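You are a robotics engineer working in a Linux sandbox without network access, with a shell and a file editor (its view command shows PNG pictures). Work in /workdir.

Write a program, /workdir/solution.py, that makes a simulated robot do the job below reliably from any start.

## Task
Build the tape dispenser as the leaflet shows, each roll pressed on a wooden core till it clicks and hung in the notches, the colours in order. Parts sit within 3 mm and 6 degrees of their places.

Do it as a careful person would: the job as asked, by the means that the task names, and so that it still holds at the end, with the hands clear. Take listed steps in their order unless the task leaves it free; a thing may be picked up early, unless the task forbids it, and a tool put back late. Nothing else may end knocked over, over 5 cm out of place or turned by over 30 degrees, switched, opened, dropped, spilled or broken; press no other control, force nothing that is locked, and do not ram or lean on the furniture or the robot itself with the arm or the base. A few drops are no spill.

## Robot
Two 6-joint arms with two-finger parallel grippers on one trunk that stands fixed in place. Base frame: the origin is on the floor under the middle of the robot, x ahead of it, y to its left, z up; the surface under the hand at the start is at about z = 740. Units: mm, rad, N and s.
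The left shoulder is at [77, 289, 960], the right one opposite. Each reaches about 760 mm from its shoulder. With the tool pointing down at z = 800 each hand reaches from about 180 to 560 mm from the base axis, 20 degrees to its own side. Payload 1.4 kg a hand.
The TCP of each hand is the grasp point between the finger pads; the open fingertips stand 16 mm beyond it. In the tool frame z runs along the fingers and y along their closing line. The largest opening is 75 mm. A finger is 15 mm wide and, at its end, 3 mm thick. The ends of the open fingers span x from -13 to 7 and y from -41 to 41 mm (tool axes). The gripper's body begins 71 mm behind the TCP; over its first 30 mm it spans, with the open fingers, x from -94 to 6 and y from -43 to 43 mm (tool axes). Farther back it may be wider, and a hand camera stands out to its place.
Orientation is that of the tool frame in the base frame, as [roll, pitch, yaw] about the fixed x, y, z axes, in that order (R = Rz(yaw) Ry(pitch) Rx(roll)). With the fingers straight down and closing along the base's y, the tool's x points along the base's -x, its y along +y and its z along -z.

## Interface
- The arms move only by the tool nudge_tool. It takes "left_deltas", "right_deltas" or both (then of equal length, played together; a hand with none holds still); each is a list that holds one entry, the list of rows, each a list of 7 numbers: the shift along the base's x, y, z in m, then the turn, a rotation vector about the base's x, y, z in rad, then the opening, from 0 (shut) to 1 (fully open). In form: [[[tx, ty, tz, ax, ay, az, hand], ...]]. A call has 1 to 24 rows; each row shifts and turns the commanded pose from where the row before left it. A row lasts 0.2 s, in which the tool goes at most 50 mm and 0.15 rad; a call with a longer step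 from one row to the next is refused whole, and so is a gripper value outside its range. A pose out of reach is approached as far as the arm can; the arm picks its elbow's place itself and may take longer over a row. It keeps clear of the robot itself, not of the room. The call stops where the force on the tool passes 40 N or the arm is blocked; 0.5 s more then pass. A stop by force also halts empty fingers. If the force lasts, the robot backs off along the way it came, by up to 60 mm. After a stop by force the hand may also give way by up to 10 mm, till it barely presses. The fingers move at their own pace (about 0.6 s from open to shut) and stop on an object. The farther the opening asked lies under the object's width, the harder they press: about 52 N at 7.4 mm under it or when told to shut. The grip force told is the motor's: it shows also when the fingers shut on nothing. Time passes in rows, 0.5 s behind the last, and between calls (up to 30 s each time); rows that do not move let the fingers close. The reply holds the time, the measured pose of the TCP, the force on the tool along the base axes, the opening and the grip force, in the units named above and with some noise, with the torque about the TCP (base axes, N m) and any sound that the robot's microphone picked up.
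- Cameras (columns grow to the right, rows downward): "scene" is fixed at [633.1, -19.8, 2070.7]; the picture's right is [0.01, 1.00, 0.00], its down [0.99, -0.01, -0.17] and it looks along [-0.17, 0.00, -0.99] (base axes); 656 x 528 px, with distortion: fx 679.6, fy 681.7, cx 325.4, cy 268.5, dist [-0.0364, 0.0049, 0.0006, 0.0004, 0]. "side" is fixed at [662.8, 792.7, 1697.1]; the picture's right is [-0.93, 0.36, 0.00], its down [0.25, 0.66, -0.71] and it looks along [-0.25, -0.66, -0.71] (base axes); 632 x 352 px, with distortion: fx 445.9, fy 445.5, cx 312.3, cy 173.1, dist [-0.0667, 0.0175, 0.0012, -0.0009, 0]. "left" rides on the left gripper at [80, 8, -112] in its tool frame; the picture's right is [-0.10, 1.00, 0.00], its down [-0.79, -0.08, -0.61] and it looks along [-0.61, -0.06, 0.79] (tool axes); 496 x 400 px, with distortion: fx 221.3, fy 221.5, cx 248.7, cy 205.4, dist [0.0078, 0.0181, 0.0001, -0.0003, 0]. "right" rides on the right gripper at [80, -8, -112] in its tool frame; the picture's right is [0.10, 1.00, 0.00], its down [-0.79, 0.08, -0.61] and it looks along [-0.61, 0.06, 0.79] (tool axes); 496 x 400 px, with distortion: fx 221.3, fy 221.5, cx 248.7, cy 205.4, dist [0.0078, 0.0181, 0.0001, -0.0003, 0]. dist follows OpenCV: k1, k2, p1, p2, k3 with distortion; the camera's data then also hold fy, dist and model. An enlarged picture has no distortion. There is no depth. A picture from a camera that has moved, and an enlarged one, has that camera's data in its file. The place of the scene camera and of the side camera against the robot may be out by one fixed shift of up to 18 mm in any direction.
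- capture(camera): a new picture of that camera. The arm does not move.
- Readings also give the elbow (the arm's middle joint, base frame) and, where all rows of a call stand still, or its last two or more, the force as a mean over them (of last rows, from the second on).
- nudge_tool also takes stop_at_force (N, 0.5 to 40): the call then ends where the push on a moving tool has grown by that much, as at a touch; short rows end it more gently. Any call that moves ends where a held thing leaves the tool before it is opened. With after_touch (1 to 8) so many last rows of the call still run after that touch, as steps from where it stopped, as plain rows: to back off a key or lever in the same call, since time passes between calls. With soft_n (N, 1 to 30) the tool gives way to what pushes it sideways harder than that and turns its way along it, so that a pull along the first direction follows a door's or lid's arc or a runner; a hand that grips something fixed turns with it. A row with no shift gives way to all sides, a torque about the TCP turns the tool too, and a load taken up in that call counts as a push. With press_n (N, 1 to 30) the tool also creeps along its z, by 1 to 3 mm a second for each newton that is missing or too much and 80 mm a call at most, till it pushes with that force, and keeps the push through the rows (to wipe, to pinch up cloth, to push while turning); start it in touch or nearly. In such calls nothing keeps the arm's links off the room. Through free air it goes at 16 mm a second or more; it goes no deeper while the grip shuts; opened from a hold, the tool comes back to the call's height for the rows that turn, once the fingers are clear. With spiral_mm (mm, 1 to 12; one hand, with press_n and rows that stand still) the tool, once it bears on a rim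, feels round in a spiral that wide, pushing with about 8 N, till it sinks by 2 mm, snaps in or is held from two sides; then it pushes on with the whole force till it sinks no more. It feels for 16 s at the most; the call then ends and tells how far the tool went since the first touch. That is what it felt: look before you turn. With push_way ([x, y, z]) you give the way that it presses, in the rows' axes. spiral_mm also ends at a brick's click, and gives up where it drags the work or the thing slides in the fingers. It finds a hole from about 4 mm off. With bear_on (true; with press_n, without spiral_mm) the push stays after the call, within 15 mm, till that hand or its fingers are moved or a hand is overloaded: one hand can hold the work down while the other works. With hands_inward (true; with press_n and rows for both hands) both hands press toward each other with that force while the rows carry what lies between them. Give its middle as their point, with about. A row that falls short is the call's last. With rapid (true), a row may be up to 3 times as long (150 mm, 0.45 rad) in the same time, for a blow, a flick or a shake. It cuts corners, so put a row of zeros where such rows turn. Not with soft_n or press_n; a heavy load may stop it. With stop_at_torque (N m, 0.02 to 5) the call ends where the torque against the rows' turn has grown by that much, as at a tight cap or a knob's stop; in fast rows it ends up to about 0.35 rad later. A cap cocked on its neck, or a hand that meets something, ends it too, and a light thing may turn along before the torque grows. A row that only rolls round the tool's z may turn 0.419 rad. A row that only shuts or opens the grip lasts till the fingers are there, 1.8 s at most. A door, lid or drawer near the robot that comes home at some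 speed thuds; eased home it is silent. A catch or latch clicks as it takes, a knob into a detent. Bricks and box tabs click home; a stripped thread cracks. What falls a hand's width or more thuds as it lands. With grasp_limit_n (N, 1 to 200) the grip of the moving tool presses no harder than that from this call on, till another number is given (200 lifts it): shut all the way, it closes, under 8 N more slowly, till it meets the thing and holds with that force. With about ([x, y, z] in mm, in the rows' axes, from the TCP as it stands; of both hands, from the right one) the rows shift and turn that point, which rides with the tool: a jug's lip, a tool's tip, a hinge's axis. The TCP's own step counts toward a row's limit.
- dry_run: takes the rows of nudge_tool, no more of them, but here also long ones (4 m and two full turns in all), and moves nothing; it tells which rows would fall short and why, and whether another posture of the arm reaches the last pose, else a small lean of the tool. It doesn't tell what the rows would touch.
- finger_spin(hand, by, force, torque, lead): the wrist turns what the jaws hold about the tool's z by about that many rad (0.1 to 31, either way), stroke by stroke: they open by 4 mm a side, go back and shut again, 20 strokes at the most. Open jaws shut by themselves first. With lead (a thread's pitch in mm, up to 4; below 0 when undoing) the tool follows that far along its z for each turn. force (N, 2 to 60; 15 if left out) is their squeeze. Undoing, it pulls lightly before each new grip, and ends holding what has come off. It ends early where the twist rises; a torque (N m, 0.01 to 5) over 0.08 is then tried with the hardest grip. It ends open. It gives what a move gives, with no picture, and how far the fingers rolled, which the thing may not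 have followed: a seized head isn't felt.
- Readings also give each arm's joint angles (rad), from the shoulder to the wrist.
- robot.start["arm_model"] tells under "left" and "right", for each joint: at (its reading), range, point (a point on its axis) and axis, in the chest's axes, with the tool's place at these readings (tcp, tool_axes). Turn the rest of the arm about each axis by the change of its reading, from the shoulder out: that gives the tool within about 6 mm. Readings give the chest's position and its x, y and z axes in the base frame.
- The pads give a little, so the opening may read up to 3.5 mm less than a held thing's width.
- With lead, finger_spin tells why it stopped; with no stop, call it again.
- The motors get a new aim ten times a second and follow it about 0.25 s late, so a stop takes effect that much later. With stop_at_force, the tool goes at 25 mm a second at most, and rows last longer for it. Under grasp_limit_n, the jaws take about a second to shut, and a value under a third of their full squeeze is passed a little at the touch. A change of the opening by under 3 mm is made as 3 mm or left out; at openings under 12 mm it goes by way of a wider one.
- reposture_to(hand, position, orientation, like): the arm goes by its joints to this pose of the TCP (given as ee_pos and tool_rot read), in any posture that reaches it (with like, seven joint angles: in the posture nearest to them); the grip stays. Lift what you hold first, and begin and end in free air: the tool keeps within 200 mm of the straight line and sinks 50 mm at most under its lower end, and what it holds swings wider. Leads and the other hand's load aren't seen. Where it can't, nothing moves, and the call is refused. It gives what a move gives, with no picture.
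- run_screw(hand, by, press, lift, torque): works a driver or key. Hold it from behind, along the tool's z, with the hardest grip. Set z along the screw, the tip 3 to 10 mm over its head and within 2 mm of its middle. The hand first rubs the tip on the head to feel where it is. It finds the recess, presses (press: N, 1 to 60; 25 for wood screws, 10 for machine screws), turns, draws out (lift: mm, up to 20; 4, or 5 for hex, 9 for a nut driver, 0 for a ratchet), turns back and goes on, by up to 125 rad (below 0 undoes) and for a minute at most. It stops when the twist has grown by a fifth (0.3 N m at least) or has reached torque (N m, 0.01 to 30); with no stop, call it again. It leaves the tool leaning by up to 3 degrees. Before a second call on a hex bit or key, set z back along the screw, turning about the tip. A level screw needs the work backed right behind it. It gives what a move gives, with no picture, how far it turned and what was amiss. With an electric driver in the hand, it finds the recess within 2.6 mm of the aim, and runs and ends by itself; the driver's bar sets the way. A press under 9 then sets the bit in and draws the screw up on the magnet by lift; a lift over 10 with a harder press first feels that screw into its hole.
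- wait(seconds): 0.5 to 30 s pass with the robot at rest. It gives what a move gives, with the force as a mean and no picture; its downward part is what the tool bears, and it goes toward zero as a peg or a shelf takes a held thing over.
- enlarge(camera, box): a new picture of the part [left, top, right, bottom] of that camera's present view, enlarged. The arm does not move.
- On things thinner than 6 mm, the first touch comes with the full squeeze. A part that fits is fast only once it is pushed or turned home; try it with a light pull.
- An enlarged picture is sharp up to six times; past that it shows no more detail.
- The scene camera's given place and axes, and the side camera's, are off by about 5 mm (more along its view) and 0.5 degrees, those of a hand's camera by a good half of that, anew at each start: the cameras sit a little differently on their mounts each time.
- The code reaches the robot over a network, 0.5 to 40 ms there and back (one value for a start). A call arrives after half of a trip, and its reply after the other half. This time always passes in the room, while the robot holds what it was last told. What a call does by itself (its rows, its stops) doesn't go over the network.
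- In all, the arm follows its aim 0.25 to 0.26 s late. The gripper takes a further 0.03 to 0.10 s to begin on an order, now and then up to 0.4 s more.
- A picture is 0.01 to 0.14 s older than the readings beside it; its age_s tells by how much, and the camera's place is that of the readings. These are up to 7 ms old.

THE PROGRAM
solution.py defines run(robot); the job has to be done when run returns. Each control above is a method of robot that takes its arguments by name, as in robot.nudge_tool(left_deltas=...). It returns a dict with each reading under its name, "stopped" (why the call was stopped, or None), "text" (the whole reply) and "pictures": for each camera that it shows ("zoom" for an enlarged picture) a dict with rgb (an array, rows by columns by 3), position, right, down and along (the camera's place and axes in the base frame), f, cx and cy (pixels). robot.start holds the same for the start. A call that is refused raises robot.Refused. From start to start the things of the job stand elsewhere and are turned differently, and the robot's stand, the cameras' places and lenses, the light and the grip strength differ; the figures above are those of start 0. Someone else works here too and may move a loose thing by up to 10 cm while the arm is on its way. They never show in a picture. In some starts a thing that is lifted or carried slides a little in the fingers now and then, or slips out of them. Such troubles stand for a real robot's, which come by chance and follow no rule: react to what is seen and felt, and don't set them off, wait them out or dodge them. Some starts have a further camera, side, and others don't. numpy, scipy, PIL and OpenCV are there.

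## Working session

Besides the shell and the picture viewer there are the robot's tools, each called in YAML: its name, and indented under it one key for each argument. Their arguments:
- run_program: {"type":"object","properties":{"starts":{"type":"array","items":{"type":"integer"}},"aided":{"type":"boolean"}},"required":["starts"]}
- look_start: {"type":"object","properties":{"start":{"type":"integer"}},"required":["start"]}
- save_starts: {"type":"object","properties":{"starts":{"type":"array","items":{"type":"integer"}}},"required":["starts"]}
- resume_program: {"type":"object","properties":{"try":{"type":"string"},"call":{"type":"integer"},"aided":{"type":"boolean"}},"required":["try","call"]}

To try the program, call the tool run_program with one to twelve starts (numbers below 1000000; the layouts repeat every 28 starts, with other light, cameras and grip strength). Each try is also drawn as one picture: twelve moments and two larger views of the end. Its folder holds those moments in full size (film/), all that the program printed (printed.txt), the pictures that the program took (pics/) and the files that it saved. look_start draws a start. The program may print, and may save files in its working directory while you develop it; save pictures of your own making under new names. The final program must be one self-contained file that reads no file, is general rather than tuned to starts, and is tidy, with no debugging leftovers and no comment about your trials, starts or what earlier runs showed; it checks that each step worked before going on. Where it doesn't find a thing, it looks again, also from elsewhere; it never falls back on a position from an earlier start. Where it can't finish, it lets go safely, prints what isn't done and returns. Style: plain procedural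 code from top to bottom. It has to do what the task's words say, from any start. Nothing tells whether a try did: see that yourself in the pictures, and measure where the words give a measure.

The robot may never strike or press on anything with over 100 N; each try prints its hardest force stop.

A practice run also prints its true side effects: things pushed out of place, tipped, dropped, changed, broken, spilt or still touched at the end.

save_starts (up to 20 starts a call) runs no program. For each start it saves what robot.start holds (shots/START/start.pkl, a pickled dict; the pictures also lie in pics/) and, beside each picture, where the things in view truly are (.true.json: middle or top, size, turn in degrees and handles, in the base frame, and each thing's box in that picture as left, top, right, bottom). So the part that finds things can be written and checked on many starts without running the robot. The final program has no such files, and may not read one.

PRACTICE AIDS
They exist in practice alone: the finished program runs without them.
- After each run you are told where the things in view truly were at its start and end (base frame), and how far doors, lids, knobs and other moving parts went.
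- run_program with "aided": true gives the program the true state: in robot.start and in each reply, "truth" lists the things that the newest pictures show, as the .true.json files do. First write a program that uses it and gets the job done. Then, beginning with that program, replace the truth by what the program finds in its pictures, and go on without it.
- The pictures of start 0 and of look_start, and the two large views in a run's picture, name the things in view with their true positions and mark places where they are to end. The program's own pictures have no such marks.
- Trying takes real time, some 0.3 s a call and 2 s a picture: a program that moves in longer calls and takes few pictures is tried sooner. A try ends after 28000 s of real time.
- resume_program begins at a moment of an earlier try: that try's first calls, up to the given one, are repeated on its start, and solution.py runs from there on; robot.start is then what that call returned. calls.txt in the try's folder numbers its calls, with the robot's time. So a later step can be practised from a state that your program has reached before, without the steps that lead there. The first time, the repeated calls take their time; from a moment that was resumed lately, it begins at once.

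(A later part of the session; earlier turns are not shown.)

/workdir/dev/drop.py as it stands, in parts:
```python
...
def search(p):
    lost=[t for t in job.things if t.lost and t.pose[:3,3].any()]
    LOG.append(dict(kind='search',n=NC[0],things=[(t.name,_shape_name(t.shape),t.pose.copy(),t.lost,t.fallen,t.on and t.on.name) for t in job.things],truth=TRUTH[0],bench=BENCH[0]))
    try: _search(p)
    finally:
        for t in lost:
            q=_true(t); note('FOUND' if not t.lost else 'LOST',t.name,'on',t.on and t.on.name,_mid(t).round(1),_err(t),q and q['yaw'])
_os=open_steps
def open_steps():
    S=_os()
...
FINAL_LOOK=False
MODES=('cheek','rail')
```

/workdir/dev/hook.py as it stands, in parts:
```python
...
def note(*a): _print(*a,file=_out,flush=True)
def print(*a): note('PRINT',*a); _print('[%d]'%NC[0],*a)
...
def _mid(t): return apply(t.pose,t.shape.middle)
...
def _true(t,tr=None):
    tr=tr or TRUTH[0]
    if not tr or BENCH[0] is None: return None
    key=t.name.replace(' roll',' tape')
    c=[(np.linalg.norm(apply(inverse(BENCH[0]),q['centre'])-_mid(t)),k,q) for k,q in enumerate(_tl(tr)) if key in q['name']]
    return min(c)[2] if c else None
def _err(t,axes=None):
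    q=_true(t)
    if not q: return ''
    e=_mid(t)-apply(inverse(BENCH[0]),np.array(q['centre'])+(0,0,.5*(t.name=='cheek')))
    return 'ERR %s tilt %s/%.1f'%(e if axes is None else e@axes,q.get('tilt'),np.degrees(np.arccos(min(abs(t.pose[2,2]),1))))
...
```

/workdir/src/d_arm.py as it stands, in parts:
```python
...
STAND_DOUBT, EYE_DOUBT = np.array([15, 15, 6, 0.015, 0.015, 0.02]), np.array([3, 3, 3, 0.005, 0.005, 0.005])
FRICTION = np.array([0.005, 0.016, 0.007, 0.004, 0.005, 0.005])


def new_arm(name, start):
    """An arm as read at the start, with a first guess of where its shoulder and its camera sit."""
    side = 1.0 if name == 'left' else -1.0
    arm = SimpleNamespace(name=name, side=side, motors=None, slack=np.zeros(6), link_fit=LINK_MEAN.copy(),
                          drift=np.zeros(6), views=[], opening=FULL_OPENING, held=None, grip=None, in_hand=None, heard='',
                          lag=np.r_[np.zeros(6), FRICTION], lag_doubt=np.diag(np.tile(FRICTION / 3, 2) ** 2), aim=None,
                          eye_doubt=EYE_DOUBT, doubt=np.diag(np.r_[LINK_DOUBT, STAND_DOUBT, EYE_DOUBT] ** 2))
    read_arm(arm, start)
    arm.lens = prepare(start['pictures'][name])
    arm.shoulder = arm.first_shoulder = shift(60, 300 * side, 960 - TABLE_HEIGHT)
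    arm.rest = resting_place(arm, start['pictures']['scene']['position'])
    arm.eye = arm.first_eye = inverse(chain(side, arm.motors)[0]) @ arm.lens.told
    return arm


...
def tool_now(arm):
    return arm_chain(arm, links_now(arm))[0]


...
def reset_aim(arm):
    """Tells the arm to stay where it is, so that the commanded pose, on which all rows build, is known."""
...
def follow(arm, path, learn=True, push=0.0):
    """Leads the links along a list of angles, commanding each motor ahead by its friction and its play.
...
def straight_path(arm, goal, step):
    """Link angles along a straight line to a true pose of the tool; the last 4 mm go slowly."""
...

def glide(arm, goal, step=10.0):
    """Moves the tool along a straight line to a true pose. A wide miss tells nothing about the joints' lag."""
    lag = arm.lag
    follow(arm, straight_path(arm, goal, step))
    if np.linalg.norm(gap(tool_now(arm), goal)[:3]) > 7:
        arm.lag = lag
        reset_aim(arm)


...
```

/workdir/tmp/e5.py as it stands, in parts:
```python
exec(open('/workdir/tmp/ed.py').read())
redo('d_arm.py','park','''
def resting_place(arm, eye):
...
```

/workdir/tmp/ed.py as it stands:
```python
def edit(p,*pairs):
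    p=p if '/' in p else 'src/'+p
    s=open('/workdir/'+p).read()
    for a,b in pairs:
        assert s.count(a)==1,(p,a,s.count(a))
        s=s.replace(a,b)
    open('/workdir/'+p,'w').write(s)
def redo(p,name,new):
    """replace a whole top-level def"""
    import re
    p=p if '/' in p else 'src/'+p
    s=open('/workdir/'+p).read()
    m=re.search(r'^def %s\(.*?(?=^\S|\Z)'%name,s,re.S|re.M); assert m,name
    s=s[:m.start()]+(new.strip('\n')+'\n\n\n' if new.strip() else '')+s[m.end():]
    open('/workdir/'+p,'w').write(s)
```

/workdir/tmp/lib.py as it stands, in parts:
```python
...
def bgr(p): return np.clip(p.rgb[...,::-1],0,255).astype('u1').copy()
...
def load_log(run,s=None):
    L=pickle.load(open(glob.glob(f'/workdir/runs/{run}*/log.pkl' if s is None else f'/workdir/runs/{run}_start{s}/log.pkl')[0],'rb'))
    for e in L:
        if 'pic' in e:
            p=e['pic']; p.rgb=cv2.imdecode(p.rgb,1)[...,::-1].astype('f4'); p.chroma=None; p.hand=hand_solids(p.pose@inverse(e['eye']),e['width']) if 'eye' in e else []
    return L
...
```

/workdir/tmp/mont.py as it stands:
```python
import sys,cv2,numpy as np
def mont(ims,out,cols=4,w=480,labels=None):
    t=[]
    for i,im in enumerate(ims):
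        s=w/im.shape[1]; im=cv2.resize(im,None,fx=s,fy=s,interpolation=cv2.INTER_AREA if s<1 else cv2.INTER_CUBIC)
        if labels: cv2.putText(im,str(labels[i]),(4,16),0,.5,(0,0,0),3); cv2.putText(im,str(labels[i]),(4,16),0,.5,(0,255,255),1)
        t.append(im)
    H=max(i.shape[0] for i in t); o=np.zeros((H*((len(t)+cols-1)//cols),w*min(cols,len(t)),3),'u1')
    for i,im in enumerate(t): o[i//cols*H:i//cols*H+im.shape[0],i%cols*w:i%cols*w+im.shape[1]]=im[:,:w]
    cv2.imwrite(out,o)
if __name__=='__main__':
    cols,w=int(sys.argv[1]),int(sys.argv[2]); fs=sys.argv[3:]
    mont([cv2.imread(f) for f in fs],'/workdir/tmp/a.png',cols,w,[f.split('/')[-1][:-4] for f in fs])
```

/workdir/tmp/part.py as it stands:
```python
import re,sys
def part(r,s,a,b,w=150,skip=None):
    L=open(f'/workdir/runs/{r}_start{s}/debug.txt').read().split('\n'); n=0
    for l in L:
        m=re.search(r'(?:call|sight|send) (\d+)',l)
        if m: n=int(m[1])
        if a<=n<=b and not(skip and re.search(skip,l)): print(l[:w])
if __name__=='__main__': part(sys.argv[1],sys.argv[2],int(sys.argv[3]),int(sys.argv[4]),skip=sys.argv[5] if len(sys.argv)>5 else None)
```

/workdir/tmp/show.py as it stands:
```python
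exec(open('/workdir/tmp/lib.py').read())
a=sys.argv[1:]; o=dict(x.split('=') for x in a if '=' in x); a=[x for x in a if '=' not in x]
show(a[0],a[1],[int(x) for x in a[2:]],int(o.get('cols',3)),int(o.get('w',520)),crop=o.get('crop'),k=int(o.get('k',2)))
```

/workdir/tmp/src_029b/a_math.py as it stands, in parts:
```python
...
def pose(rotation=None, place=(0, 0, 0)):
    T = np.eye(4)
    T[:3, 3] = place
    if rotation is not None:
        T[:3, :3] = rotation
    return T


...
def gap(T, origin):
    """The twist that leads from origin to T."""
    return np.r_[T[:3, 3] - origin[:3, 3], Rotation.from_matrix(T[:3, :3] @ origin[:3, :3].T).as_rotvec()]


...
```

View /workdir/runs/032_start235/film.png

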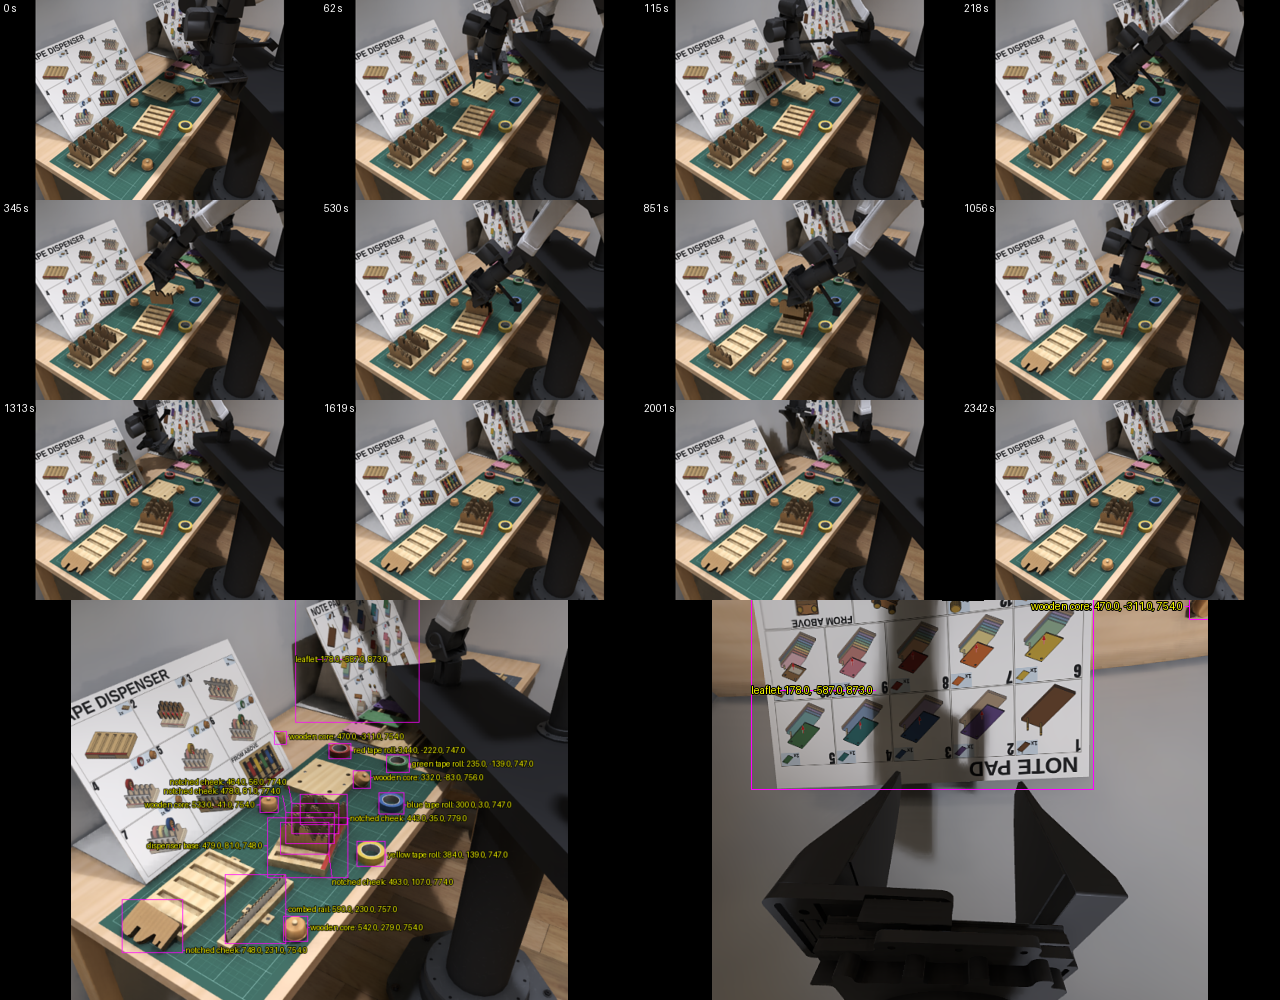

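```bash
cd /workdir; python tmp/part.py 032 235 69 96 'glide' | cut -c1-170 | head -50;  python tmp/part.py 032 235 265 269 'glide' | cut -c1-170 | head -50; python tmp/show.py 032 235 73 75 268 crop=cheek k=3; for s in 228 232 235; do grep -n "DROP\|LOST\|FOUND" runs/032_start$s/debug.txt | cut -c1-170; done
```

```text
DROP cheek from [181.4 179.1  58.6] call 70
NOT DROPPED
    sight 73 left n=874 jump [-0.7 -0.7 -0.5 | -0.1 -0.0 0.1] tcp [180.8 178.2  70.3] w 8.6
      fit cheek 0.54/228 [-0.1 -0.0 -0.2 | 0.0 0.1 -0.0] +- [0.6 0.1 1. ] ERR [-14.9    0.25 -19.32] tilt 1/1.3
      fit cheek 0.52/224 [-1.0 -0.0 3.0 | 0.0 5.2 -0.0] +- [0.9 0.1 1.4] ERR [-14.93   0.26 -16.84] tilt 1/6.1
      hold [-1.0 -0.0 -0.6 | 0.0 -0.1 -0.0] ERR [-14.9    0.25 -19.32] tilt 1/1.3 
   -> tilt 38 w 8.6 in-hand [-1.0 -0.0 -0.6 | 0.0 -0.1 -0.0]
  line_up left False  (call 73, t 200, real 373)
    sight 76 left n=927 jump [0.1 -0.8 0.6 | 0.1 -0.0 0.0] tcp [363.  100.4  96.6] w 8.6
      fit cheek 0.56/223 [-1.2 -0.1 -1.3 | 0.0 0.1 -0.0] +- [0.7 0.1 1. ] ERR [-16.3    0.45 -20.86] tilt 1/0.1
      fit cheek 0.52/158 [-5.6 -0.0 -1.6 | 0.0 7.8 -0.0] +- [1.1 0.1 1.5] ERR [-19.51   0.47 -22.22] tilt 1/7.8
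      hold [-1.0 0.0 -0.6 | 0.0 -0.1 0.0] ERR [-15.13   0.51 -19.52] tilt 1/0.0 
      fit base 0.83/537 [0.3 -0.3 -0.1 | -0.0 -0.0 -0.0] +- [0.1 0.2 0.1] ERR [ 0.65 -0.26 -0.08] tilt 0/0.0
    sight 79 left n=704 jump [-0.2 -0.1 -0.0 | 0.0 0.0 0.0] tcp [363.  105.2  75.5] w 8.6
      fit cheek 0.56/232 [1.1 -0.1 0.6 | 0.0 -0.2 -0.0] +- [0.6 0.1 1.1] ERR [-15.3    0.17 -16.43] tilt 5/1.1
      fit cheek 0.58/230 [1.1 -0.1 -1.6 | 0.0 -1.5 -0.0] +- [0.8 0.1 1.6] ERR [-15.52   0.19 -18.46] tilt 5/2.4
      hold [-1.0 0.0 -0.6 | -0.0 -0.1 -0.0] ERR [-16.35   0.25 -17.06] tilt 5/0.9 
      fit base 0.85/579 [-0.1 0.3 -0.1 | -0.0 -0.0 0.1] +- [0.1 0.1 0.1] ERR [ 0.49 -0.   -0.18] tilt 0/0.1
   -> [-0.7 4.0 28.2 | 1.5 0.3 -0.2]
  line_up left True  (call 82, t 214, real 388)
    sight 84 left n=831 jump [-0.1 0.1 0.7 | 0.1 0.0 0.0] tcp [363.  102.6  96.3] w 8.6
      fit cheek 0.58/224 [-0.3 -0.1 -1.5 | 0.0 -0.4 -0.0] +- [0.7 0.1 0.9] ERR [-17.03   0.49 -18.  ] tilt 7/0.6
      fit cheek 0.59/226 [0.5 -0.1 -3.0 | 0.0 -0.5 -0.0] +- [1.  0.1 1.4] ERR [-16.28   0.53 -19.46] tilt 7/0.7
      hold [-1.0 -0.0 -0.6 | -0.0 -0.1 0.0] ERR [-16.65   0.62 -16.56] tilt 7/0.3 
      fit base 0.83/524 [0.0 -0.1 -0.1 | 0.0 -0.0 -0.0] +- [0.1 0.2 0.1] ERR [-0.17 -0.76 -0.25] tilt 0/0.1
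inspect left base  (call 84, t 215, real 390)
    sight 89 right n=769 jump [0.4 -0.2 -0.1 | -0.0 0.0 0.0] tcp [535.7 112.8  82.8] w 75.0
      fit base 0.62/311 [0.4 -0.4 0.0 | -0.0 0.0 0.4] +- [0.3 0.2 0.1] ERR [ 0.34 -1.11 -0.24] tilt 0/0.1
      fit cheek 0.34/233 [2.0 -0.0 0.2 | 0.0 0.7 0.0] +- [0.3 0.7 0.4] ERR [ -8.41  -4.1  -20.27] tilt 7/0.4
      fit cheek 0.51/241 [13.3 -0.0 10.2 | -0.0 -3.8 -0.0] +- [0.3 0.7 0.3] ERR [-2.78 -0.5  -6.95] tilt 7/4.2
    sight 90 left n=932 jump [-0.4 0.1 0.2 | 0.1 -0.0 0.1] tcp [362.5 103.5  96.9] w 8.6
      fit base 0.82/508 [-0.4 0.5 -0.1 | 0.0 -0.0 -0.4] +- [0.1 0.2 0.1] ERR [-0.19 -0.71 -0.29] tilt 0/0.1
    sight 94 left n=938 jump [0.2 -0.5 -0.3 | -0.1 0.0 -0.0] tcp [362.8 106.6  81.8] w 8.6
      fit cheek 0.62/280 [1.2 0.0 0.3 | 0.0 0.1 0.0] +- [0.4 0.1 1.3] ERR [-3.05  0.53 -6.02] tilt 11/0.2
      fit cheek 0.67/281 [2.3 0.0 2.0 | 0.0 3.6 0.0] +- [0.3 0.1 1. ] ERR [-0.74  0.52 -5.65] tilt 11/3.7
      hold [12.6 -0.0 9.6 | -0.0 -3.8 0.0] ERR [-4.27  0.49 -6.3 ] tilt 11/0.0 
      fit base 0.85/595 [-0.1 0.1 -0.1 | -0.0 -0.0 0.1] +- [0.1 0.1 0.1] ERR [-0.27 -0.64 -0.35] tilt 0/0.1
    sight 96 left n=862 jump [-0.4 -0.0 -0.0 | 0.0 0.0 0.0] tcp [362.7 107.3  78. ] w 8.6
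      fit cheek 0.61/280 [1.3 0.0 0.9 | 0.0 0.2 0.0] +- [0.5 0.1 1.2] ERR [-2.44 -0.04 -4.71] tilt 11/0.0
      fit cheek 0.67/281 [2.2 0.0 1.8 | 0.0 4.1 0.0] +- [0.3 0.1 0.9] ERR [-0.17 -0.05 -5.38] tilt 11/3.9
      hold [12.6 -0.0 9.6 | -0.0 -3.8 0.0] ERR [-3.83 -0.08 -5.6 ] tilt 11/0.2 
      fit base 0.85/600 [-0.1 0.1 -0.0 | -0.0 -0.0 -0.0] +- [0.1 0.1 0.1] ERR [-0.37 -0.58 -0.38] tilt 0/0.1
   -> [-0.4 -0.7 15.0 | 0.2 0.1 0.0]
  bear_down left 3.0  (call 96, t 242, real 415)
   -> [-0.6 1.4 13.4 | 0.9 0.2 0.0] F [-6.  4. 12.]
  bear_down left 3.0  (call 265, t 460, real 641)
   -> [-0.2 -1.2 2.5 | -0.5 -0.0 0.1] F [-5.  3. 12.]
  let_go left base  (call 266, t 463, real 643)
  confirm left cheek  (call 268, t 467, real 645)
    sight 269 left n=928 jump [-0.0 0.6 1.1 | 0.2 0.0 0.0] tcp [364.1 103.6 117.3] w 19.7
      fit base 0.83/405 [0.9 2.6 -0.0 | 0.0 -0.0 0.5] +- [0.1 0.3 0.1] ERR [-0.06 -0.36 -0.51] tilt 0/0.1
      fit cheek 0.72/281 [-0.9 -1.0 -0.1 | 0.0 1.3 0.0] +- [0.2 0.4 0.2] ERR [-2.07  6.65 -5.5 ] tilt 6/1.2
fit_part cheek  (call 269, t 467, real 646)
  pick cheek left  (call 269, t 467, real 646)
54:DROP cheek from [182.9 178.4  68.5] call 90
59:FOUND cheek on rack [181.7 178.8  32.3] ERR [-0.04 -0.82 -0.16] tilt 0/0.1 -135.0
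104:DROP cheek from [146.3 178.9  78.1] call 135
109:FOUND cheek on rack [145.3 179.5  32.3] ERR [ 0.27 -0.18 -0.17] tilt 0/0.1 -135.0
154:DROP cheek from [108.8 179.4  72.6] call 186
180:LOST cheek on None [108.7 179.3  73.1] ERR [35.12 -1.04 40.63] tilt 0/0.2 -135.0
206:LOST cheek on None [108.7 179.3  73.1] ERR [35.12 -1.04 40.63] tilt 0/0.2 -135.0
233:LOST cheek on None [108.7 179.3  73.1] ERR [35.12 -1.04 40.63] tilt 0/0.2 -135.0
258:LOST cheek on None [108.7 179.3  73.1] ERR [35.12 -1.04 40.63] tilt 0/0.2 -135.0
286:LOST cheek on None [108.7 179.3  73.1] ERR [35.12 -1.04 40.63] tilt 0/0.2 -135.0
30:DROP cheek from [181.6 177.8  72.2] call 65
35:FOUND cheek on rack [181.6 180.9  32.6] ERR [-0.06 -0.25  0.07] tilt 0/0.2 -135.0
81:DROP cheek from [144.2 181.8  80.1] call 112
86:FOUND cheek on rack [145.6 178.5  32.5] ERR [-0.03 -0.45 -0.04] tilt 0/0.3 -135.0
129:DROP cheek from [109.2 181.   73.9] call 156
134:FOUND cheek on rack [109.3 180.6  32.5] ERR [-0.23 -0.47 -0.04] tilt 0/0.2 -135.0
181:DROP cheek from [ 76.2 175.5  67.7] call 201
207:LOST cheek on None [ 76.  175.3  66.8] ERR [25.83 -0.16 39.35] tilt 62/1.5 -135.0
234:LOST cheek on None [ 76.  175.3  66.8] ERR [25.83 -0.16 39.35] tilt 62/1.5 -135.0
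258:LOST cheek on None [ 76.  175.3  66.8] ERR [25.83 -0.16 39.35] tilt 62/1.5 -135.0
278:LOST cheek on None [ 76.  175.3  66.8] ERR [25.83 -0.16 39.35] tilt 62/1.5 -135.0
307:LOST cheek on None [ 76.  175.3  66.8] ERR [25.83 -0.16 39.35] tilt 62/1.5 -135.0
30:DROP cheek from [181.4 179.1  58.6] call 70
31:NOT DROPPED
290:DROP cheek from [145.1 179.5  75.6] call 283
295:FOUND cheek on rack [145.2 179.5  32.3] ERR [-0.31 -0.07 -0.24] tilt 0/0.0 -135.0
344:DROP cheek from [107.8 179.2  65. ] call 337
349:FOUND cheek on rack [109.7 180.4  32.3] ERR [ 0.29  0.06 -0.19] tilt 0/0.1 -135.0
392:DROP cheek from [ 73.1 180.8  69.2] call 385
397:FOUND cheek on rack [ 73.8 179.6  32.3] ERR [ 0.45  0.01 -0.21] tilt 0/0.2 -134.0
580:DROP cheek from [ 35.2 181.9  83.1] call 552
608:LOST cheek on None [ 36.  180.9  83.9] ERR [23.42 -0.09 69.43] tilt 110/0.1 45.0
633:LOST cheek on None [ 36.  180.9  83.9] ERR [23.42 -0.09 69.43] tilt 110/0.1 45.0
660:LOST cheek on None [ 36.  180.9  83.9] ERR [23.42 -0.09 69.43] tilt 110/0.1 45.0
686:LOST cheek on None [ 36.  180.9  83.9] ERR [23.42 -0.09 69.43] tilt 110/0.1 45.0
714:LOST cheek on None [ 36.  180.9  83.9] ERR [23.42 -0.09 69.43] tilt 110/0.1 45.0Traceback (most recent call last):
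  File "/workdir/tmp/show.py", line 3, in <module>
    show(a[0],a[1],[int(x) for x in a[2:]],int(o.get('cols',3)),int(o.get('w',520)),crop=o.get('crop'),k=int(o.get('k',2)))
    ~~~~^^^^^^^^^^^^^^^^^^^^^^^^^^^^^^^^^^^^^^^^^^^^^^^^^^^^^^^^^^^^^^^^^^^^^^^^^^^^^^^^^^^^^^^^^^^^^^^^^^^^^^^^^^^^^^^^^^^
  File "<string>", line 59, in show
  File "<string>", line 55, in entry
IndexError: list index out of range
```

View /workdir/tmp/a.png

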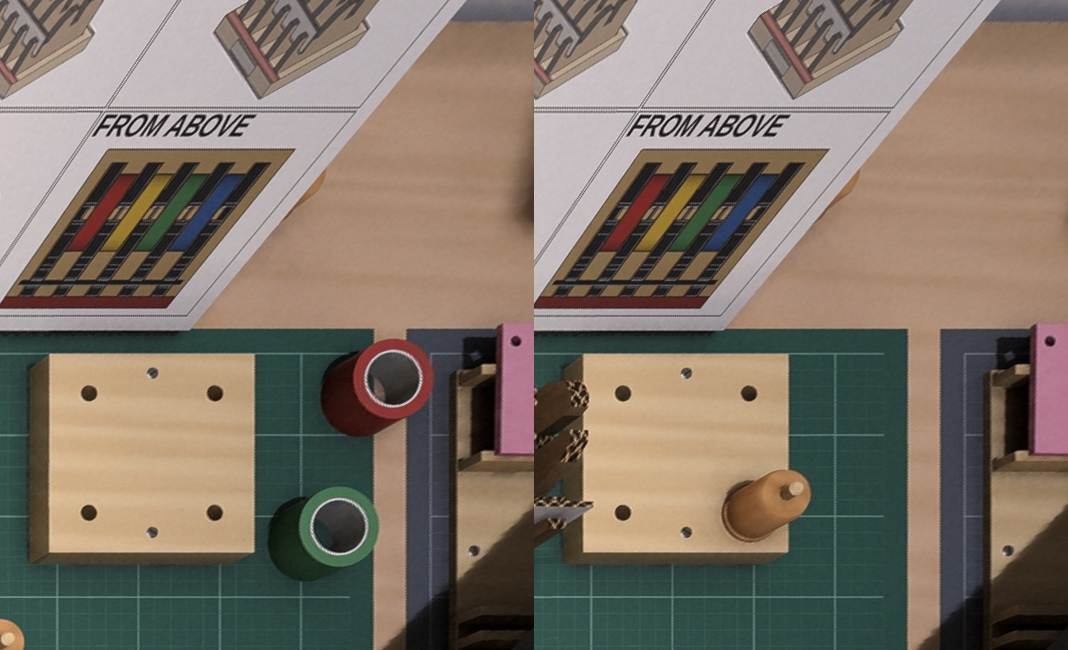

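```bash
cd /workdir
cat > /tmp/e1.py <<'EOF'
exec(open('/workdir/tmp/ed.py').read())
redo('d_arm.py','glide','''def glide(arm, goal, step=10.0):
    """Moves the tool along a straight line to a true pose. After a wide miss the joints' lag is learnt afresh."""
    lag = arm.lag
    follow(arm, straight_path(arm, goal, step))
    if np.linalg.norm(gap(tool_now(arm), goal)[:3]) > 7:
        arm.lag, arm.lag_doubt = (lag + LAG_MEAN) / 2, LAG_DOUBT.copy()
        reset_aim(arm)
''')
edit('d_arm.py',("FRICTION = np.array([0.005, 0.016, 0.007, 0.004, 0.005, 0.005])\n","FRICTION = np.array([0.005, 0.016, 0.007, 0.004, 0.005, 0.005])\nLAG_MEAN, LAG_DOUBT = np.r_[np.zeros(6), FRICTION], np.diag(np.tile(FRICTION / 3, 2) ** 2)\n"),
("lag=np.r_[np.zeros(6), FRICTION], lag_doubt=np.diag(np.tile(FRICTION / 3, 2) ** 2), aim=None,","lag=LAG_MEAN, lag_doubt=LAG_DOUBT.copy(), aim=None,"))
edit('dev/drop.py',("MODES=('cheek','rail')","MODES=('core','roll','spool')"),("""    finally:
        for t in lost:
            q=_true(t); note('FOUND' if not t.lost else 'LOST',t.name,'on',t.on and t.on.name,_mid(t).round(1),_err(t),q and q['yaw'])
""","""    finally:
        for t in lost:
            q=_true(t); note('FOUND' if not t.lost else 'LOST',t.name,'on',t.on and t.on.name,_mid(t).round(1),_err(t),q and q['yaw'])
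            if t.lost: raise SystemError('given up')
"""))
EOF
python /tmp/e1.py; ./mk.sh dev/hook.py dev/drop.py; python - <<'EOF'
import pickle,glob,numpy as np
np.set_printoptions(precision=1,suppress=True)
for f in sorted(glob.glob('/workdir/runs/031*/log.pkl')):
    L=pickle.load(open(f,'rb'))
    for a in('left','right'):
        A=np.array([e['lag'] for e in L if e['kind']=='send' and e['arm']==a and e['n']>55])*1e3
        print(f[-20:-8],a[0],A.mean(0),A.std(0)[[1,2,7,8]])
EOF
```

```text
031_start225 l [ 0.4 -4.9  1.9 -1.4  0.4 -0.2  5.  15.1  6.9  7.6  7.1  6.7] [3.3 2.  2.9 1.5]
031_start225 r [ 0.2 -4.3  0.7 -1.9 -1.3  0.   4.5 12.4  8.1  6.3  6.2  7.1] [4.1 3.3 1.4 1. ]
031_start227 l [ 0.8 -2.4 -1.2 -2.   0.4  0.5  4.7 15.9  7.1  8.1  5.6  7.3] [3.  2.3 3.1 1.5]
031_start227 r [-2.7 -1.8 -3.3  1.4 -0.5 -2.1  3.9 12.1  7.2  5.6  6.   7.2] [2.  2.7 1.7 0.7]
031_start230 l [-0.5 -3.3  3.5 -4.3  0.2  1.1  3.7 12.7  8.3  7.1  7.2  4.9] [3.6 3.3 4.1 1.4]
031_start230 r [ 0.2 -3.9 -0.7  0.1 -0.9  0.5  4.5 14.6  8.5  6.5  6.1  6.1] [3.9 4.4 2.5 1.1]
031_start231 l [-4.  -8.4  6.  -1.5 -0.4 -5.7  5.3 14.4  6.2  4.5  7.2  6.1] [3.3 2.5 3.2 0.9]
031_start231 r [ 2.6 -1.3 -1.5 -4.  -1.3  2.7  3.4 13.5  7.8  7.3  5.6  4.1] [2.4 1.4 1.8 1.6]
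031_start249 l [ 0.4 -3.8  0.9 -2.  -2.3 -0.1  3.5 15.4  7.5  7.1  7.4  5.7] [2.  1.9 3.  1.4]
031_start249 r [-0.1 -2.8 -1.  -0.2 -0.1 -0.4  4.1 13.1  7.4  6.1  6.2  6.1] [3.1 4.1 2.1 1. ]
031_start250 l [ 1.2 -7.1  2.9  0.4  0.3 -0.2  4.4 13.5  7.3  7.2  6.2  5.8] [4.7 3.3 3.3 1.2]
031_start250 r [-0.6 -6.7  0.7  1.7  0.9  2.1  4.7 12.6  7.2  7.1  5.4  5.6] [4.5 3.5 2.5 0.9]
031_start253 l [-0.8 -1.6 -0.5 -1.4 -0.8  0.7  4.9 15.5  7.1  7.3  6.9  7. ] [3.3 1.2 3.8 1.5]
031_start253 r [ 1.8 -3.  -0.7  0.6 -1.1 -0.1  4.8 13.2  8.   6.3  6.4  6.4] [2.9 2.  2.  1. ]
031_start255 l [ 0.6 -1.3 -5.6  0.9 -0.1 -1.5  3.8 15.6  6.8  7.4  5.9  6.7] [3.3 3.4 3.2 1.3]
031_start255 r [-3.7 -7.5  1.9  1.1 -1.3 -1.5  4.5 11.5  8.2  6.6  6.1  6.5] [5.6 2.8 2.  1. ]
```

```bash
cd /workdir; cat > /tmp/e1.py <<'EOF'
exec(open('/workdir/tmp/ed.py').read())
edit('d_arm.py',("FRICTION = np.array([0.005, 0.016, 0.007, 0.004, 0.005, 0.005])\nLAG_MEAN, LAG_DOUBT = np.r_[np.zeros(6), FRICTION],","FRICTION = np.array([0.005, 0.014, 0.007, 0.006, 0.006, 0.006])\nLAG_MEAN, LAG_DOUBT = np.r_[0, -0.004, np.zeros(4), FRICTION],"))
EOF
python /tmp/e1.py; ./mk.sh dev/hook.py dev/drop.py
```

```text
(no output)
```

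run_program:
  starts: [237,238,239,240,241,242]
  aided: true

```text
start 237: the program ran to its end; ended at 584 s after 224 calls; force stops 0; side effects: none; picture: runs/033_start237/film.png
truly, at the start (base frame, mm): dispenser base middle [499.0, 57.0, 748.0], turned -77.0 degrees; notched cheek middle [515.0, 317.0, 772.0], turned -90.0 degrees; notched cheek middle [515.0, 281.0, 772.0], turned -90.0 degrees; notched cheek middle [515.0, 245.0, 772.0], turned -90.0 degrees; notched cheek middle [515.0, 209.0, 772.0], turned -90.0 degrees; notched cheek middle [515.0, 173.0, 772.0], turned -90.0 degrees; combed rail middle [405.0, 230.0, 757.0], turned -90.0 degrees; wooden core middle [551.0, -102.0, 761.0], turned -90.0 degrees; wooden core middle [735.0, -285.0, 754.0], turned 131.0 degrees; wooden core middle [658.0, -279.0, 754.0], turned 52.0 degrees; wooden core middle [357.0, -88.0, 754.0], turned 54.0 degrees; red tape roll middle [529.0, -259.0, 747.0], turned 136.0 degrees; yellow tape roll middle [350.0, 158.0, 747.0], turned -168.0 degrees; green tape roll middle [424.0, -241.0, 747.0], turned -100.0 degrees; blue tape roll middle [371.0, 39.0, 747.0], turned -23.0 degrees; front cover middle [397.0, -454.0, 755.0], turned -89.0 degrees
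truly, at the end (base frame, mm): dispenser base middle [499.0, 57.0, 748.0], turned -77.0 degrees; notched cheek middle [515.0, 317.0, 772.0], turned -90.0 degrees; notched cheek middle [515.0, 281.0, 772.0], turned -90.0 degrees; notched cheek middle [515.0, 245.0, 772.0], turned -90.0 degrees; notched cheek middle [515.0, 209.0, 772.0], turned -90.0 degrees; notched cheek middle [515.0, 173.0, 772.0], turned -90.0 degrees; combed rail middle [405.0, 230.0, 757.0], turned -90.0 degrees; wooden core middle [559.0, -62.0, 755.0], turned -129.0 degrees; wooden core middle [735.0, -285.0, 754.0], turned 131.0 degrees; wooden core middle [658.0, -279.0, 754.0], turned 52.0 degrees; wooden core middle [357.0, -88.0, 754.0], turned 54.0 degrees; red tape roll middle [559.0, -62.0, 755.0], turned 110.0 degrees; yellow tape roll middle [350.0, 158.0, 747.0], turned -168.0 degrees; green tape roll middle [424.0, -241.0, 747.0], turned -100.0 degrees; blue tape roll middle [371.0, 39.0, 747.0], turned -23.0 degrees; orange paper block middle [385.0, -535.0, 755.0], turned -91.0 degrees
[88] mishap: the red roll is not in the right hand
[120] mishap: the red roll is not in the right hand
[224] b.things if thing.lost))
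<run_path>.Trouble: not found: red roll

During handling of the above exception, another exception occurred:

Traceback (most recent call last):
  File "solution.py", line 2314, in run
    try: _run(_Robot(robot))
         ~~~~^^^^^^^^^^^^^^^
  File "solution.py", line 2188, in run
    build()
    ~~~~~^^
  File "solution.py", line 2158, in build
    look_again()
    ~~~~~~~~~~^^
  File "solution.py", line 2284, in f
    r=g(*a,**k)
  File "solution.py", line 1438, in look_again
    search(tiles)
    ~~~~~~^^^^^^^
  File "solution.py", line 2344, in search
    if t.lost: raise SystemError('given up')
               ^^^^^^^^^^^^^^^^^^^^^^^^^^^^^
SystemError: given up

start 238: the program ran to its end; ended at 853 s after 454 calls; force stops 0; side effects: none; picture: runs/033_start238/film.png
truly, at the start (base frame, mm): dispenser base middle [469.0, -54.0, 748.0], turned -7.0 degrees; notched cheek middle [694.0, 107.0, 772.0], turned -135.0 degrees; notched cheek middle [669.0, 82.0, 772.0], turned -135.0 degrees; notched cheek middle [643.0, 57.0, 772.0], turned -135.0 degrees; notched cheek middle [618.0, 31.0, 772.0], turned -135.0 degrees; notched cheek middle [593.0, 6.0, 772.0], turned -135.0 degrees; combed rail middle [555.0, 124.0, 757.0], turned -135.0 degrees; wooden core middle [272.0, -75.0, 754.0], turned 31.0 degrees; wooden core middle [318.0, -16.0, 754.0], turned 30.0 degrees; wooden core middle [435.0, -374.0, 754.0], turned 12.0 degrees; wooden core middle [355.0, -303.0, 756.0], turned 153.0 degrees; red tape roll middle [282.0, -342.0, 747.0], turned 128.0 degrees; yellow tape roll middle [407.0, 86.0, 747.0], turned -33.0 degrees; green tape roll middle [201.0, -206.0, 747.0], turned -118.0 degrees; blue tape roll middle [265.0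, -159.0, 747.0], turned -128.0 degrees; leaflet middle [623.0, -203.0, 873.0], turned -134.0 degrees
truly, at the end (base frame, mm): dispenser base middle [469.0, -54.0, 748.0], turned -7.0 degrees; notched cheek middle [694.0, 107.0, 772.0], turned -135.0 degrees; notched cheek middle [669.0, 82.0, 772.0], turned -135.0 degrees; notched cheek middle [643.0, 57.0, 772.0], turned -135.0 degrees; notched cheek middle [618.0, 31.0, 772.0], turned -135.0 degrees; notched cheek middle [593.0, 6.0, 772.0], turned -135.0 degrees; combed rail middle [555.0, 124.0, 757.0], turned -135.0 degrees; wooden core middle [336.0, -60.0, 754.0], turned 39.0 degrees; wooden core middle [464.0, 46.0, 754.0], turned 30.0 degrees; wooden core middle [435.0, -374.0, 754.0], turned 12.0 degrees; wooden core middle [330.0, -222.0, 766.0], turned 129.0 degrees; red tape roll middle [464.0, 46.0, 754.0], turned 177.0 degrees; yellow tape roll middle [336.0, -60.0, 754.0], turned -27.0 degrees; green tape roll middle [330.0, -222.0, 766.0], turned -151.0 degrees; blue tape roll middle [265.0, -159.0, 747.0], turned -128.0 degrees; leaflet middle [142.0, -693.0, 873.0], turned -135.0 degrees
[76] mishap: the core is not in the right hand
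[95] mishap: the core is not in the right hand
[138] mishap: the red roll is not in the right hand
[169] mishap: the red roll is not in the right hand
[228] mishap: the yellow roll is not in the right hand
[264] mishap: the yellow roll is not in the right hand
[300] mishap: the core is not in the right hand
[340] mishap: the green roll is not in the right hand
[377] mishap: the green roll is not in the right hand
[454] things if thing.lost))
<run_path>.Trouble: not found: green roll

During handling of the above exception, another exception occurred:

Traceback (most recent call last):
  File "solution.py", line 2314, in run
    try: _run(_Robot(robot))
         ~~~~^^^^^^^^^^^^^^^
  File "solution.py", line 2188, in run
    build()
    ~~~~~^^
  File "solution.py", line 2158, in build
    look_again()
    ~~~~~~~~~~^^
  File "solution.py", line 2284, in f
    r=g(*a,**k)
  File "solution.py", line 1438, in look_again
    search(tiles)
    ~~~~~~^^^^^^^
  File "solution.py", line 2344, in search
    if t.lost: raise SystemError('given up')
               ^^^^^^^^^^^^^^^^^^^^^^^^^^^^^
SystemError: given up

start 239: the program ran to its end; ended at 1243 s after 586 calls; force stops 0; side effects: none; picture: runs/033_start239/film.png
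truly, at the start (base frame, mm): dispenser base middle [422.0, 71.0, 748.0], turned 173.0 degrees; notched cheek middle [694.0, 178.0, 772.0], turned -135.0 degrees; notched cheek middle [669.0, 153.0, 772.0], turned -135.0 degrees; notched cheek middle [643.0, 128.0, 772.0], turned -135.0 degrees; notched cheek middle [618.0, 102.0, 772.0], turned -135.0 degrees; notched cheek middle [593.0, 77.0, 772.0], turned -135.0 degrees; combed rail middle [555.0, 195.0, 757.0], turned -135.0 degrees; wooden core middle [526.0, -23.0, 754.0], turned -158.0 degrees; wooden core middle [368.0, -243.0, 756.0], turned -164.0 degrees; wooden core middle [287.0, -130.0, 756.0], turned -47.0 degrees; wooden core middle [470.0, -85.0, 754.0], turned -131.0 degrees; red tape roll middle [247.0, -203.0, 747.0], turned -5.0 degrees; yellow tape roll middle [289.0, 10.0, 747.0], turned -149.0 degrees; green tape roll middle [402.0, -342.0, 747.0], turned 36.0 degrees; blue tape roll middle [210.0, -91.0, 747.0], turned -121.0 degrees; pink paper block middle [232.0, -333.0, 755.0], turned -136.0 degrees
truly, at the end (base frame, mm): dispenser base middle [422.0, 71.0, 748.0], turned 173.0 degrees; notched cheek middle [694.0, 178.0, 772.0], turned -135.0 degrees; notched cheek middle [669.0, 153.0, 772.0], turned -135.0 degrees; notched cheek middle [643.0, 128.0, 772.0], turned -135.0 degrees; notched cheek middle [618.0, 102.0, 772.0], turned -135.0 degrees; notched cheek middle [593.0, 77.0, 772.0], turned -135.0 degrees; combed rail middle [555.0, 195.0, 757.0], turned -135.0 degrees; wooden core middle [349.0, -115.0, 766.0], turned -151.0 degrees; wooden core middle [431.0, -44.0, 754.0], turned 165.0 degrees; wooden core middle [287.0, -130.0, 756.0], turned -47.0 degrees;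 wooden core middle [343.0, -24.0, 754.0], turned -171.0 degrees; red tape roll middle [431.0, -44.0, 754.0], turned -33.0 degrees; yellow tape roll middle [343.0, -24.0, 754.0], turned -158.0 degrees; green tape roll middle [349.0, -115.0, 766.0], turned 66.0 degrees; blue tape roll middle [210.0, -91.0, 747.0], turned -121.0 degrees; leaflet middle [142.0, -623.0, 873.0], turned -135.0 degrees
[66] mishap: the core is not in the right hand
[88] mishap: the core is not in the right hand
[137] mishap: the red roll is not in the right hand
[170] mishap: the red roll is not in the right hand
[206] mishap: the core is not in the right hand
[253] mishap: the yellow roll is not in the right hand
[289] mishap: the yellow roll is not in the right hand
[400] mishap: the core has moved
[458] mishap: the green roll is not in the right hand
[494] mishap: the green roll is not in the right hand
[586] things if thing.lost))
<run_path>.Trouble: not found: green roll

During handling of the above exception, another exception occurred:

Traceback (most recent call last):
  File "solution.py", line 2314, in run
    try: _run(_Robot(robot))
         ~~~~^^^^^^^^^^^^^^^
  File "solution.py", line 2188, in run
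    build()
    ~~~~~^^
  File "solution.py", line 2158, in build
    look_again()
    ~~~~~~~~~~^^
  File "solution.py", line 2284, in f
    r=g(*a,**k)
  File "solution.py", line 1438, in look_again
    search(tiles)
    ~~~~~~^^^^^^^
  File "solution.py", line 2344, in search
    if t.lost: raise SystemError('given up')
               ^^^^^^^^^^^^^^^^^^^^^^^^^^^^^
SystemError: given up

start 240: the program ran to its end; ended at 799 s after 400 calls; force stops 0; side effects: none; picture: runs/033_start240/film.png
truly, at the start (base frame, mm): dispenser base middle [380.0, 63.0, 748.0], turned 1.0 degrees; notched cheek middle [465.0, 367.0, 772.0], turned -90.0 degrees; notched cheek middle [465.0, 331.0, 772.0], turned -90.0 degrees; notched cheek middle [465.0, 295.0, 772.0], turned -90.0 degrees; notched cheek middle [465.0, 259.0, 772.0], turned -90.0 degrees; notched cheek middle [465.0, 223.0, 772.0], turned -90.0 degrees; combed rail middle [355.0, 280.0, 757.0], turned -90.0 degrees; wooden core middle [412.0, 177.0, 754.0], turned -83.0 degrees; wooden core middle [495.0, 7.0, 754.0], turned -8.0 degrees; wooden core middle [579.0, -201.0, 754.0], turned 179.0 degrees; wooden core middle [305.0, 200.0, 754.0], turned -88.0 degrees; red tape roll middle [481.0, -210.0, 747.0], turned 54.0 degrees; yellow tape roll middle [316.0, -46.0, 747.0], turned -49.0 degrees; green tape roll middle [392.0, -202.0, 747.0], turned -90.0 degrees; blue tape roll middle [323.0, -130.0, 747.0], turned -73.0 degrees; pink paper block middle [500.0, -322.0, 755.0], turned -91.0 degrees
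truly, at the end (base frame, mm): dispenser base middle [380.0, 63.0, 748.0], turned 1.0 degrees; notched cheek middle [465.0, 367.0, 772.0], turned -90.0 degrees; notched cheek middle [465.0, 331.0, 772.0], turned -90.0 degrees; notched cheek middle [465.0, 295.0, 772.0], turned -90.0 degrees; notched cheek middle [465.0, 259.0, 772.0], turned -90.0 degrees; notched cheek middle [465.0, 223.0, 772.0], turned -90.0 degrees; combed rail middle [355.0, 280.0, 757.0], turned -90.0 degrees; wooden core middle [412.0, 177.0, 754.0], turned -83.0 degrees; wooden core middle [432.0, -60.0, 766.0], turned 31.0 degrees; wooden core middle [567.0, -273.0, 754.0], turned 179.0 degrees; wooden core middle [346.0, 162.0, 754.0], turned -91.0 degrees; red tape roll middle [346.0, 162.0, 754.0], turned 103.0 degrees; yellow tape roll middle [432.0, -60.0, 766.0], turned -53.0 degrees; green tape roll middle [392.0, -202.0, 747.0], turned -90.0 degrees; blue tape roll middle [323.0, -130.0, 747.0], turned -73.0 degrees; front cover middle [347.0, -404.0, 755.0], turned -89.0 degrees
[55] mishap: the core is not where it was
[76] mishap: the core is not in the right hand
[95] mishap: the core is not in the left hand
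[137] mishap: the red roll is not in the right hand
[172] mishap: the red roll is not in the right hand
[260] mishap: the yellow roll is not in the right hand
[297] mishap: the yellow roll is not in the right hand
[400] hings if thing.lost))
<run_path>.Trouble: not found: yellow roll

During handling of the above exception, another exception occurred:

Traceback (most recent call last):
  File "solution.py", line 2314, in run
    try: _run(_Robot(robot))
         ~~~~^^^^^^^^^^^^^^^
  File "solution.py", line 2188, in run
    build()
    ~~~~~^^
  File "solution.py", line 2158, in build
    look_again()
    ~~~~~~~~~~^^
  File "solution.py", line 2284, in f
    r=g(*a,**k)
  File "solution.py", line 1438, in look_again
    search(tiles)
    ~~~~~~^^^^^^^
  File "solution.py", line 2344, in search
    if t.lost: raise SystemError('given up')
               ^^^^^^^^^^^^^^^^^^^^^^^^^^^^^
SystemError: given up

start 241: the program ran to its end; ended at 781 s after 410 calls; force stops 0; side effects: none; picture: runs/033_start241/film.png
truly, at the start (base frame, mm): dispenser base middle [401.0, -71.0, 748.0], turned -36.0 degrees; notched cheek middle [694.0, 37.0, 772.0], turned -135.0 degrees; notched cheek middle [669.0, 11.0, 772.0], turned -135.0 degrees; notched cheek middle [643.0, -14.0, 772.0], turned -135.0 degrees; notched cheek middle [618.0, -40.0, 772.0], turned -135.0 degrees; notched cheek middle [593.0, -65.0, 772.0], turned -135.0 degrees; combed rail middle [555.0, 53.0, 757.0], turned -135.0 degrees; wooden core middle [424.0, -285.0, 761.0], turned -135.0 degrees; wooden core middle [252.0, -386.0, 754.0], turned -59.0 degrees; wooden core middle [319.0, -158.0, 754.0], turned 158.0 degrees; wooden core middle [319.0, -288.0, 761.0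], turned -135.0 degrees; red tape roll middle [404.0, -465.0, 747.0], turned -98.0 degrees; yellow tape roll middle [514.0, -157.0, 747.0], turned -36.0 degrees; green tape roll middle [195.0, -292.0, 747.0], turned -143.0 degrees; blue tape roll middle [453.0, 38.0, 747.0], turned 21.0 degrees; leaflet middle [623.0, -283.0, 873.0], turned -135.0 degrees
truly, at the end (base frame, mm): dispenser base middle [401.0, -71.0, 748.0], turned -36.0 degrees; notched cheek middle [694.0, 37.0, 772.0], turned -135.0 degrees; notched cheek middle [669.0, 11.0, 772.0], turned -135.0 degrees; notched cheek middle [643.0, -14.0, 772.0], turned -135.0 degrees; notched cheek middle [618.0, -40.0, 772.0], turned -135.0 degrees; notched cheek middle [593.0, -65.0, 772.0], turned -135.0 degrees; combed rail middle [555.0, 53.0, 757.0], turned -135.0 degrees; wooden core middle [501.0, -151.0, 754.0], turned 168.0 degrees; wooden core middle [264.0, -383.0, 754.0], turned -61.0 degrees; wooden core middle [352.0, -286.0, 766.0], turned 168.0 degrees; wooden core middle [452.0, -204.0, 754.0], turned -126.0 degrees; red tape roll middle [452.0, -204.0, 754.0], turned 33.0 degrees; yellow tape roll middle [501.0, -151.0, 754.0], turned -104.0 degrees; green tape roll middle [352.0, -286.0, 766.0], turned -102.0 degrees; blue tape roll middle [453.0, 38.0, 747.0], turned 21.0 degrees; green paper block middle [163.0, -522.0, 755.0], turned -136.0 degrees
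[64] mishap: the red roll is not in the right hand
[105] mishap: the red roll is not in the right hand
[141] mishap: the yellow roll is not in the right hand
[177] mishap: the yellow roll is not in the right hand
[226] mishap: the core is not in the right hand
[267] mishap: the green roll is not in the right hand
[279] mishap: the green roll is not where it was
[325] mishap: the green roll is not in the right hand
[410] things if thing.lost))
<run_path>.Trouble: not found: green roll

During handling of the above exception, another exception occurred:

Traceback (most recent call last):
  File "solution.py", line 2314, in run
    try: _run(_Robot(robot))
         ~~~~^^^^^^^^^^^^^^^
  File "solution.py", line 2188, in run
    build()
    ~~~~~^^
  File "solution.py", line 2158, in build
    look_again()
    ~~~~~~~~~~^^
  File "solution.py", line 2284, in f
    r=g(*a,**k)
  File "solution.py", line 1438, in look_again
    search(tiles)
    ~~~~~~^^^^^^^
  File "solution.py", line 2344, in search
    if t.lost: raise SystemError('given up')
               ^^^^^^^^^^^^^^^^^^^^^^^^^^^^^
SystemError: given up

start 242: the program ran to its end; ended at 583 s after 239 calls; force stops 0; side effects: none; picture: runs/033_start242/film.png
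truly, at the start (base frame, mm): dispenser base middle [492.0, -28.0, 748.0], turned -128.0 degrees; notched cheek middle [694.0, 178.0, 772.0], turned -135.0 degrees; notched cheek middle [669.0, 153.0, 772.0], turned -135.0 degrees; notched cheek middle [643.0, 127.0, 772.0], turned -135.0 degrees; notched cheek middle [618.0, 102.0, 772.0], turned -135.0 degrees; notched cheek middle [593.0, 76.0, 772.0], turned -135.0 degrees; combed rail middle [555.0, 194.0, 757.0], turned -135.0 degrees; wooden core middle [343.0, 70.0, 754.0], turned -65.0 degrees; wooden core middle [311.0, -286.0, 754.0], turned -37.0 degrees; wooden core middle [468.0, 217.0, 754.0], turned -41.0 degrees; wooden core middle [248.0, -207.0, 754.0], turned 44.0 degrees; red tape roll middle [361.0, -326.0, 747.0], turned 55.0 degrees; yellow tape roll middle [279.0, -7.0, 747.0], turned -44.0 degrees; green tape roll middle [383.0, 7.0, 747.0], turned 38.0 degrees; blue tape roll middle [442.0, 75.0, 747.0], turned 56.0 degrees; pink paper block middle [232.0, -333.0, 755.0], turned -136.0 degrees
truly, at the end (base frame, mm): dispenser base middle [492.0, -28.0, 748.0], turned -128.0 degrees; notched cheek middle [694.0, 178.0, 772.0], turned -135.0 degrees; notched cheek middle [669.0, 153.0, 772.0], turned -135.0 degrees; notched cheek middle [643.0, 127.0, 772.0], turned -135.0 degrees; notched cheek middle [618.0, 102.0, 772.0], turned -135.0 degrees; notched cheek middle [593.0, 76.0, 772.0], turned -135.0 degrees; combed rail middle [555.0, 194.0, 757.0], turned -135.0 degrees; wooden core middle [343.0, 70.0, 754.0], turned -65.0 degrees; wooden core middle [397.0, -78.0, 765.0], turned -18.0 degrees; wooden core middle [468.0, 217.0, 754.0], turned -41.0 degrees; wooden core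 middle [248.0, -207.0, 754.0], turned 44.0 degrees; red tape roll middle [397.0, -78.0, 765.0], turned -171.0 degrees; yellow tape roll middle [279.0, -7.0, 747.0], turned -44.0 degrees; green tape roll middle [383.0, 7.0, 747.0], turned 38.0 degrees; blue tape roll middle [442.0, 75.0, 747.0], turned 56.0 degrees; leaflet middle [142.0, -623.0, 873.0], turned -135.0 degrees
[67] mishap: the core is not in the right hand
[109] mishap: the red roll is not in the right hand
[144] mishap: the red roll is not in the right hand
[239] b.things if thing.lost))
<run_path>.Trouble: not found: red roll

During handling of the above exception, another exception occurred:

Traceback (most recent call last):
  File "solution.py", line 2314, in run
    try: _run(_Robot(robot))
         ~~~~^^^^^^^^^^^^^^^
  File "solution.py", line 2188, in run
    build()
    ~~~~~^^
  File "solution.py", line 2158, in build
    look_again()
    ~~~~~~~~~~^^
  File "solution.py", line 2284, in f
    r=g(*a,**k)
  File "solution.py", line 1438, in look_again
    search(tiles)
    ~~~~~~^^^^^^^
  File "solution.py", line 2344, in search
    if t.lost: raise SystemError('given up')
               ^^^^^^^^^^^^^^^^^^^^^^^^^^^^^
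SystemError: given up
```

```bash
cd /workdir; python - <<'EOF'
exec(open('/workdir/tmp/lib.py').read())
ims=[];lab=[]
for run,s in(('032',228),('032',232),('032',235)):
    L=load_log(run,s); d=[e for e in L if e['kind']=='drop'][-1]; S=[e for e in L if e['kind']=='sight' and e['pic'].n>d['n']][:3]
    for e in S: ims.append(bgr(e['pic'])); lab.append('%d %d'%(s,e['pic'].n))
mont(ims,'tmp/a.png',3,480,lab)
EOF
```

```text
(no output)
```

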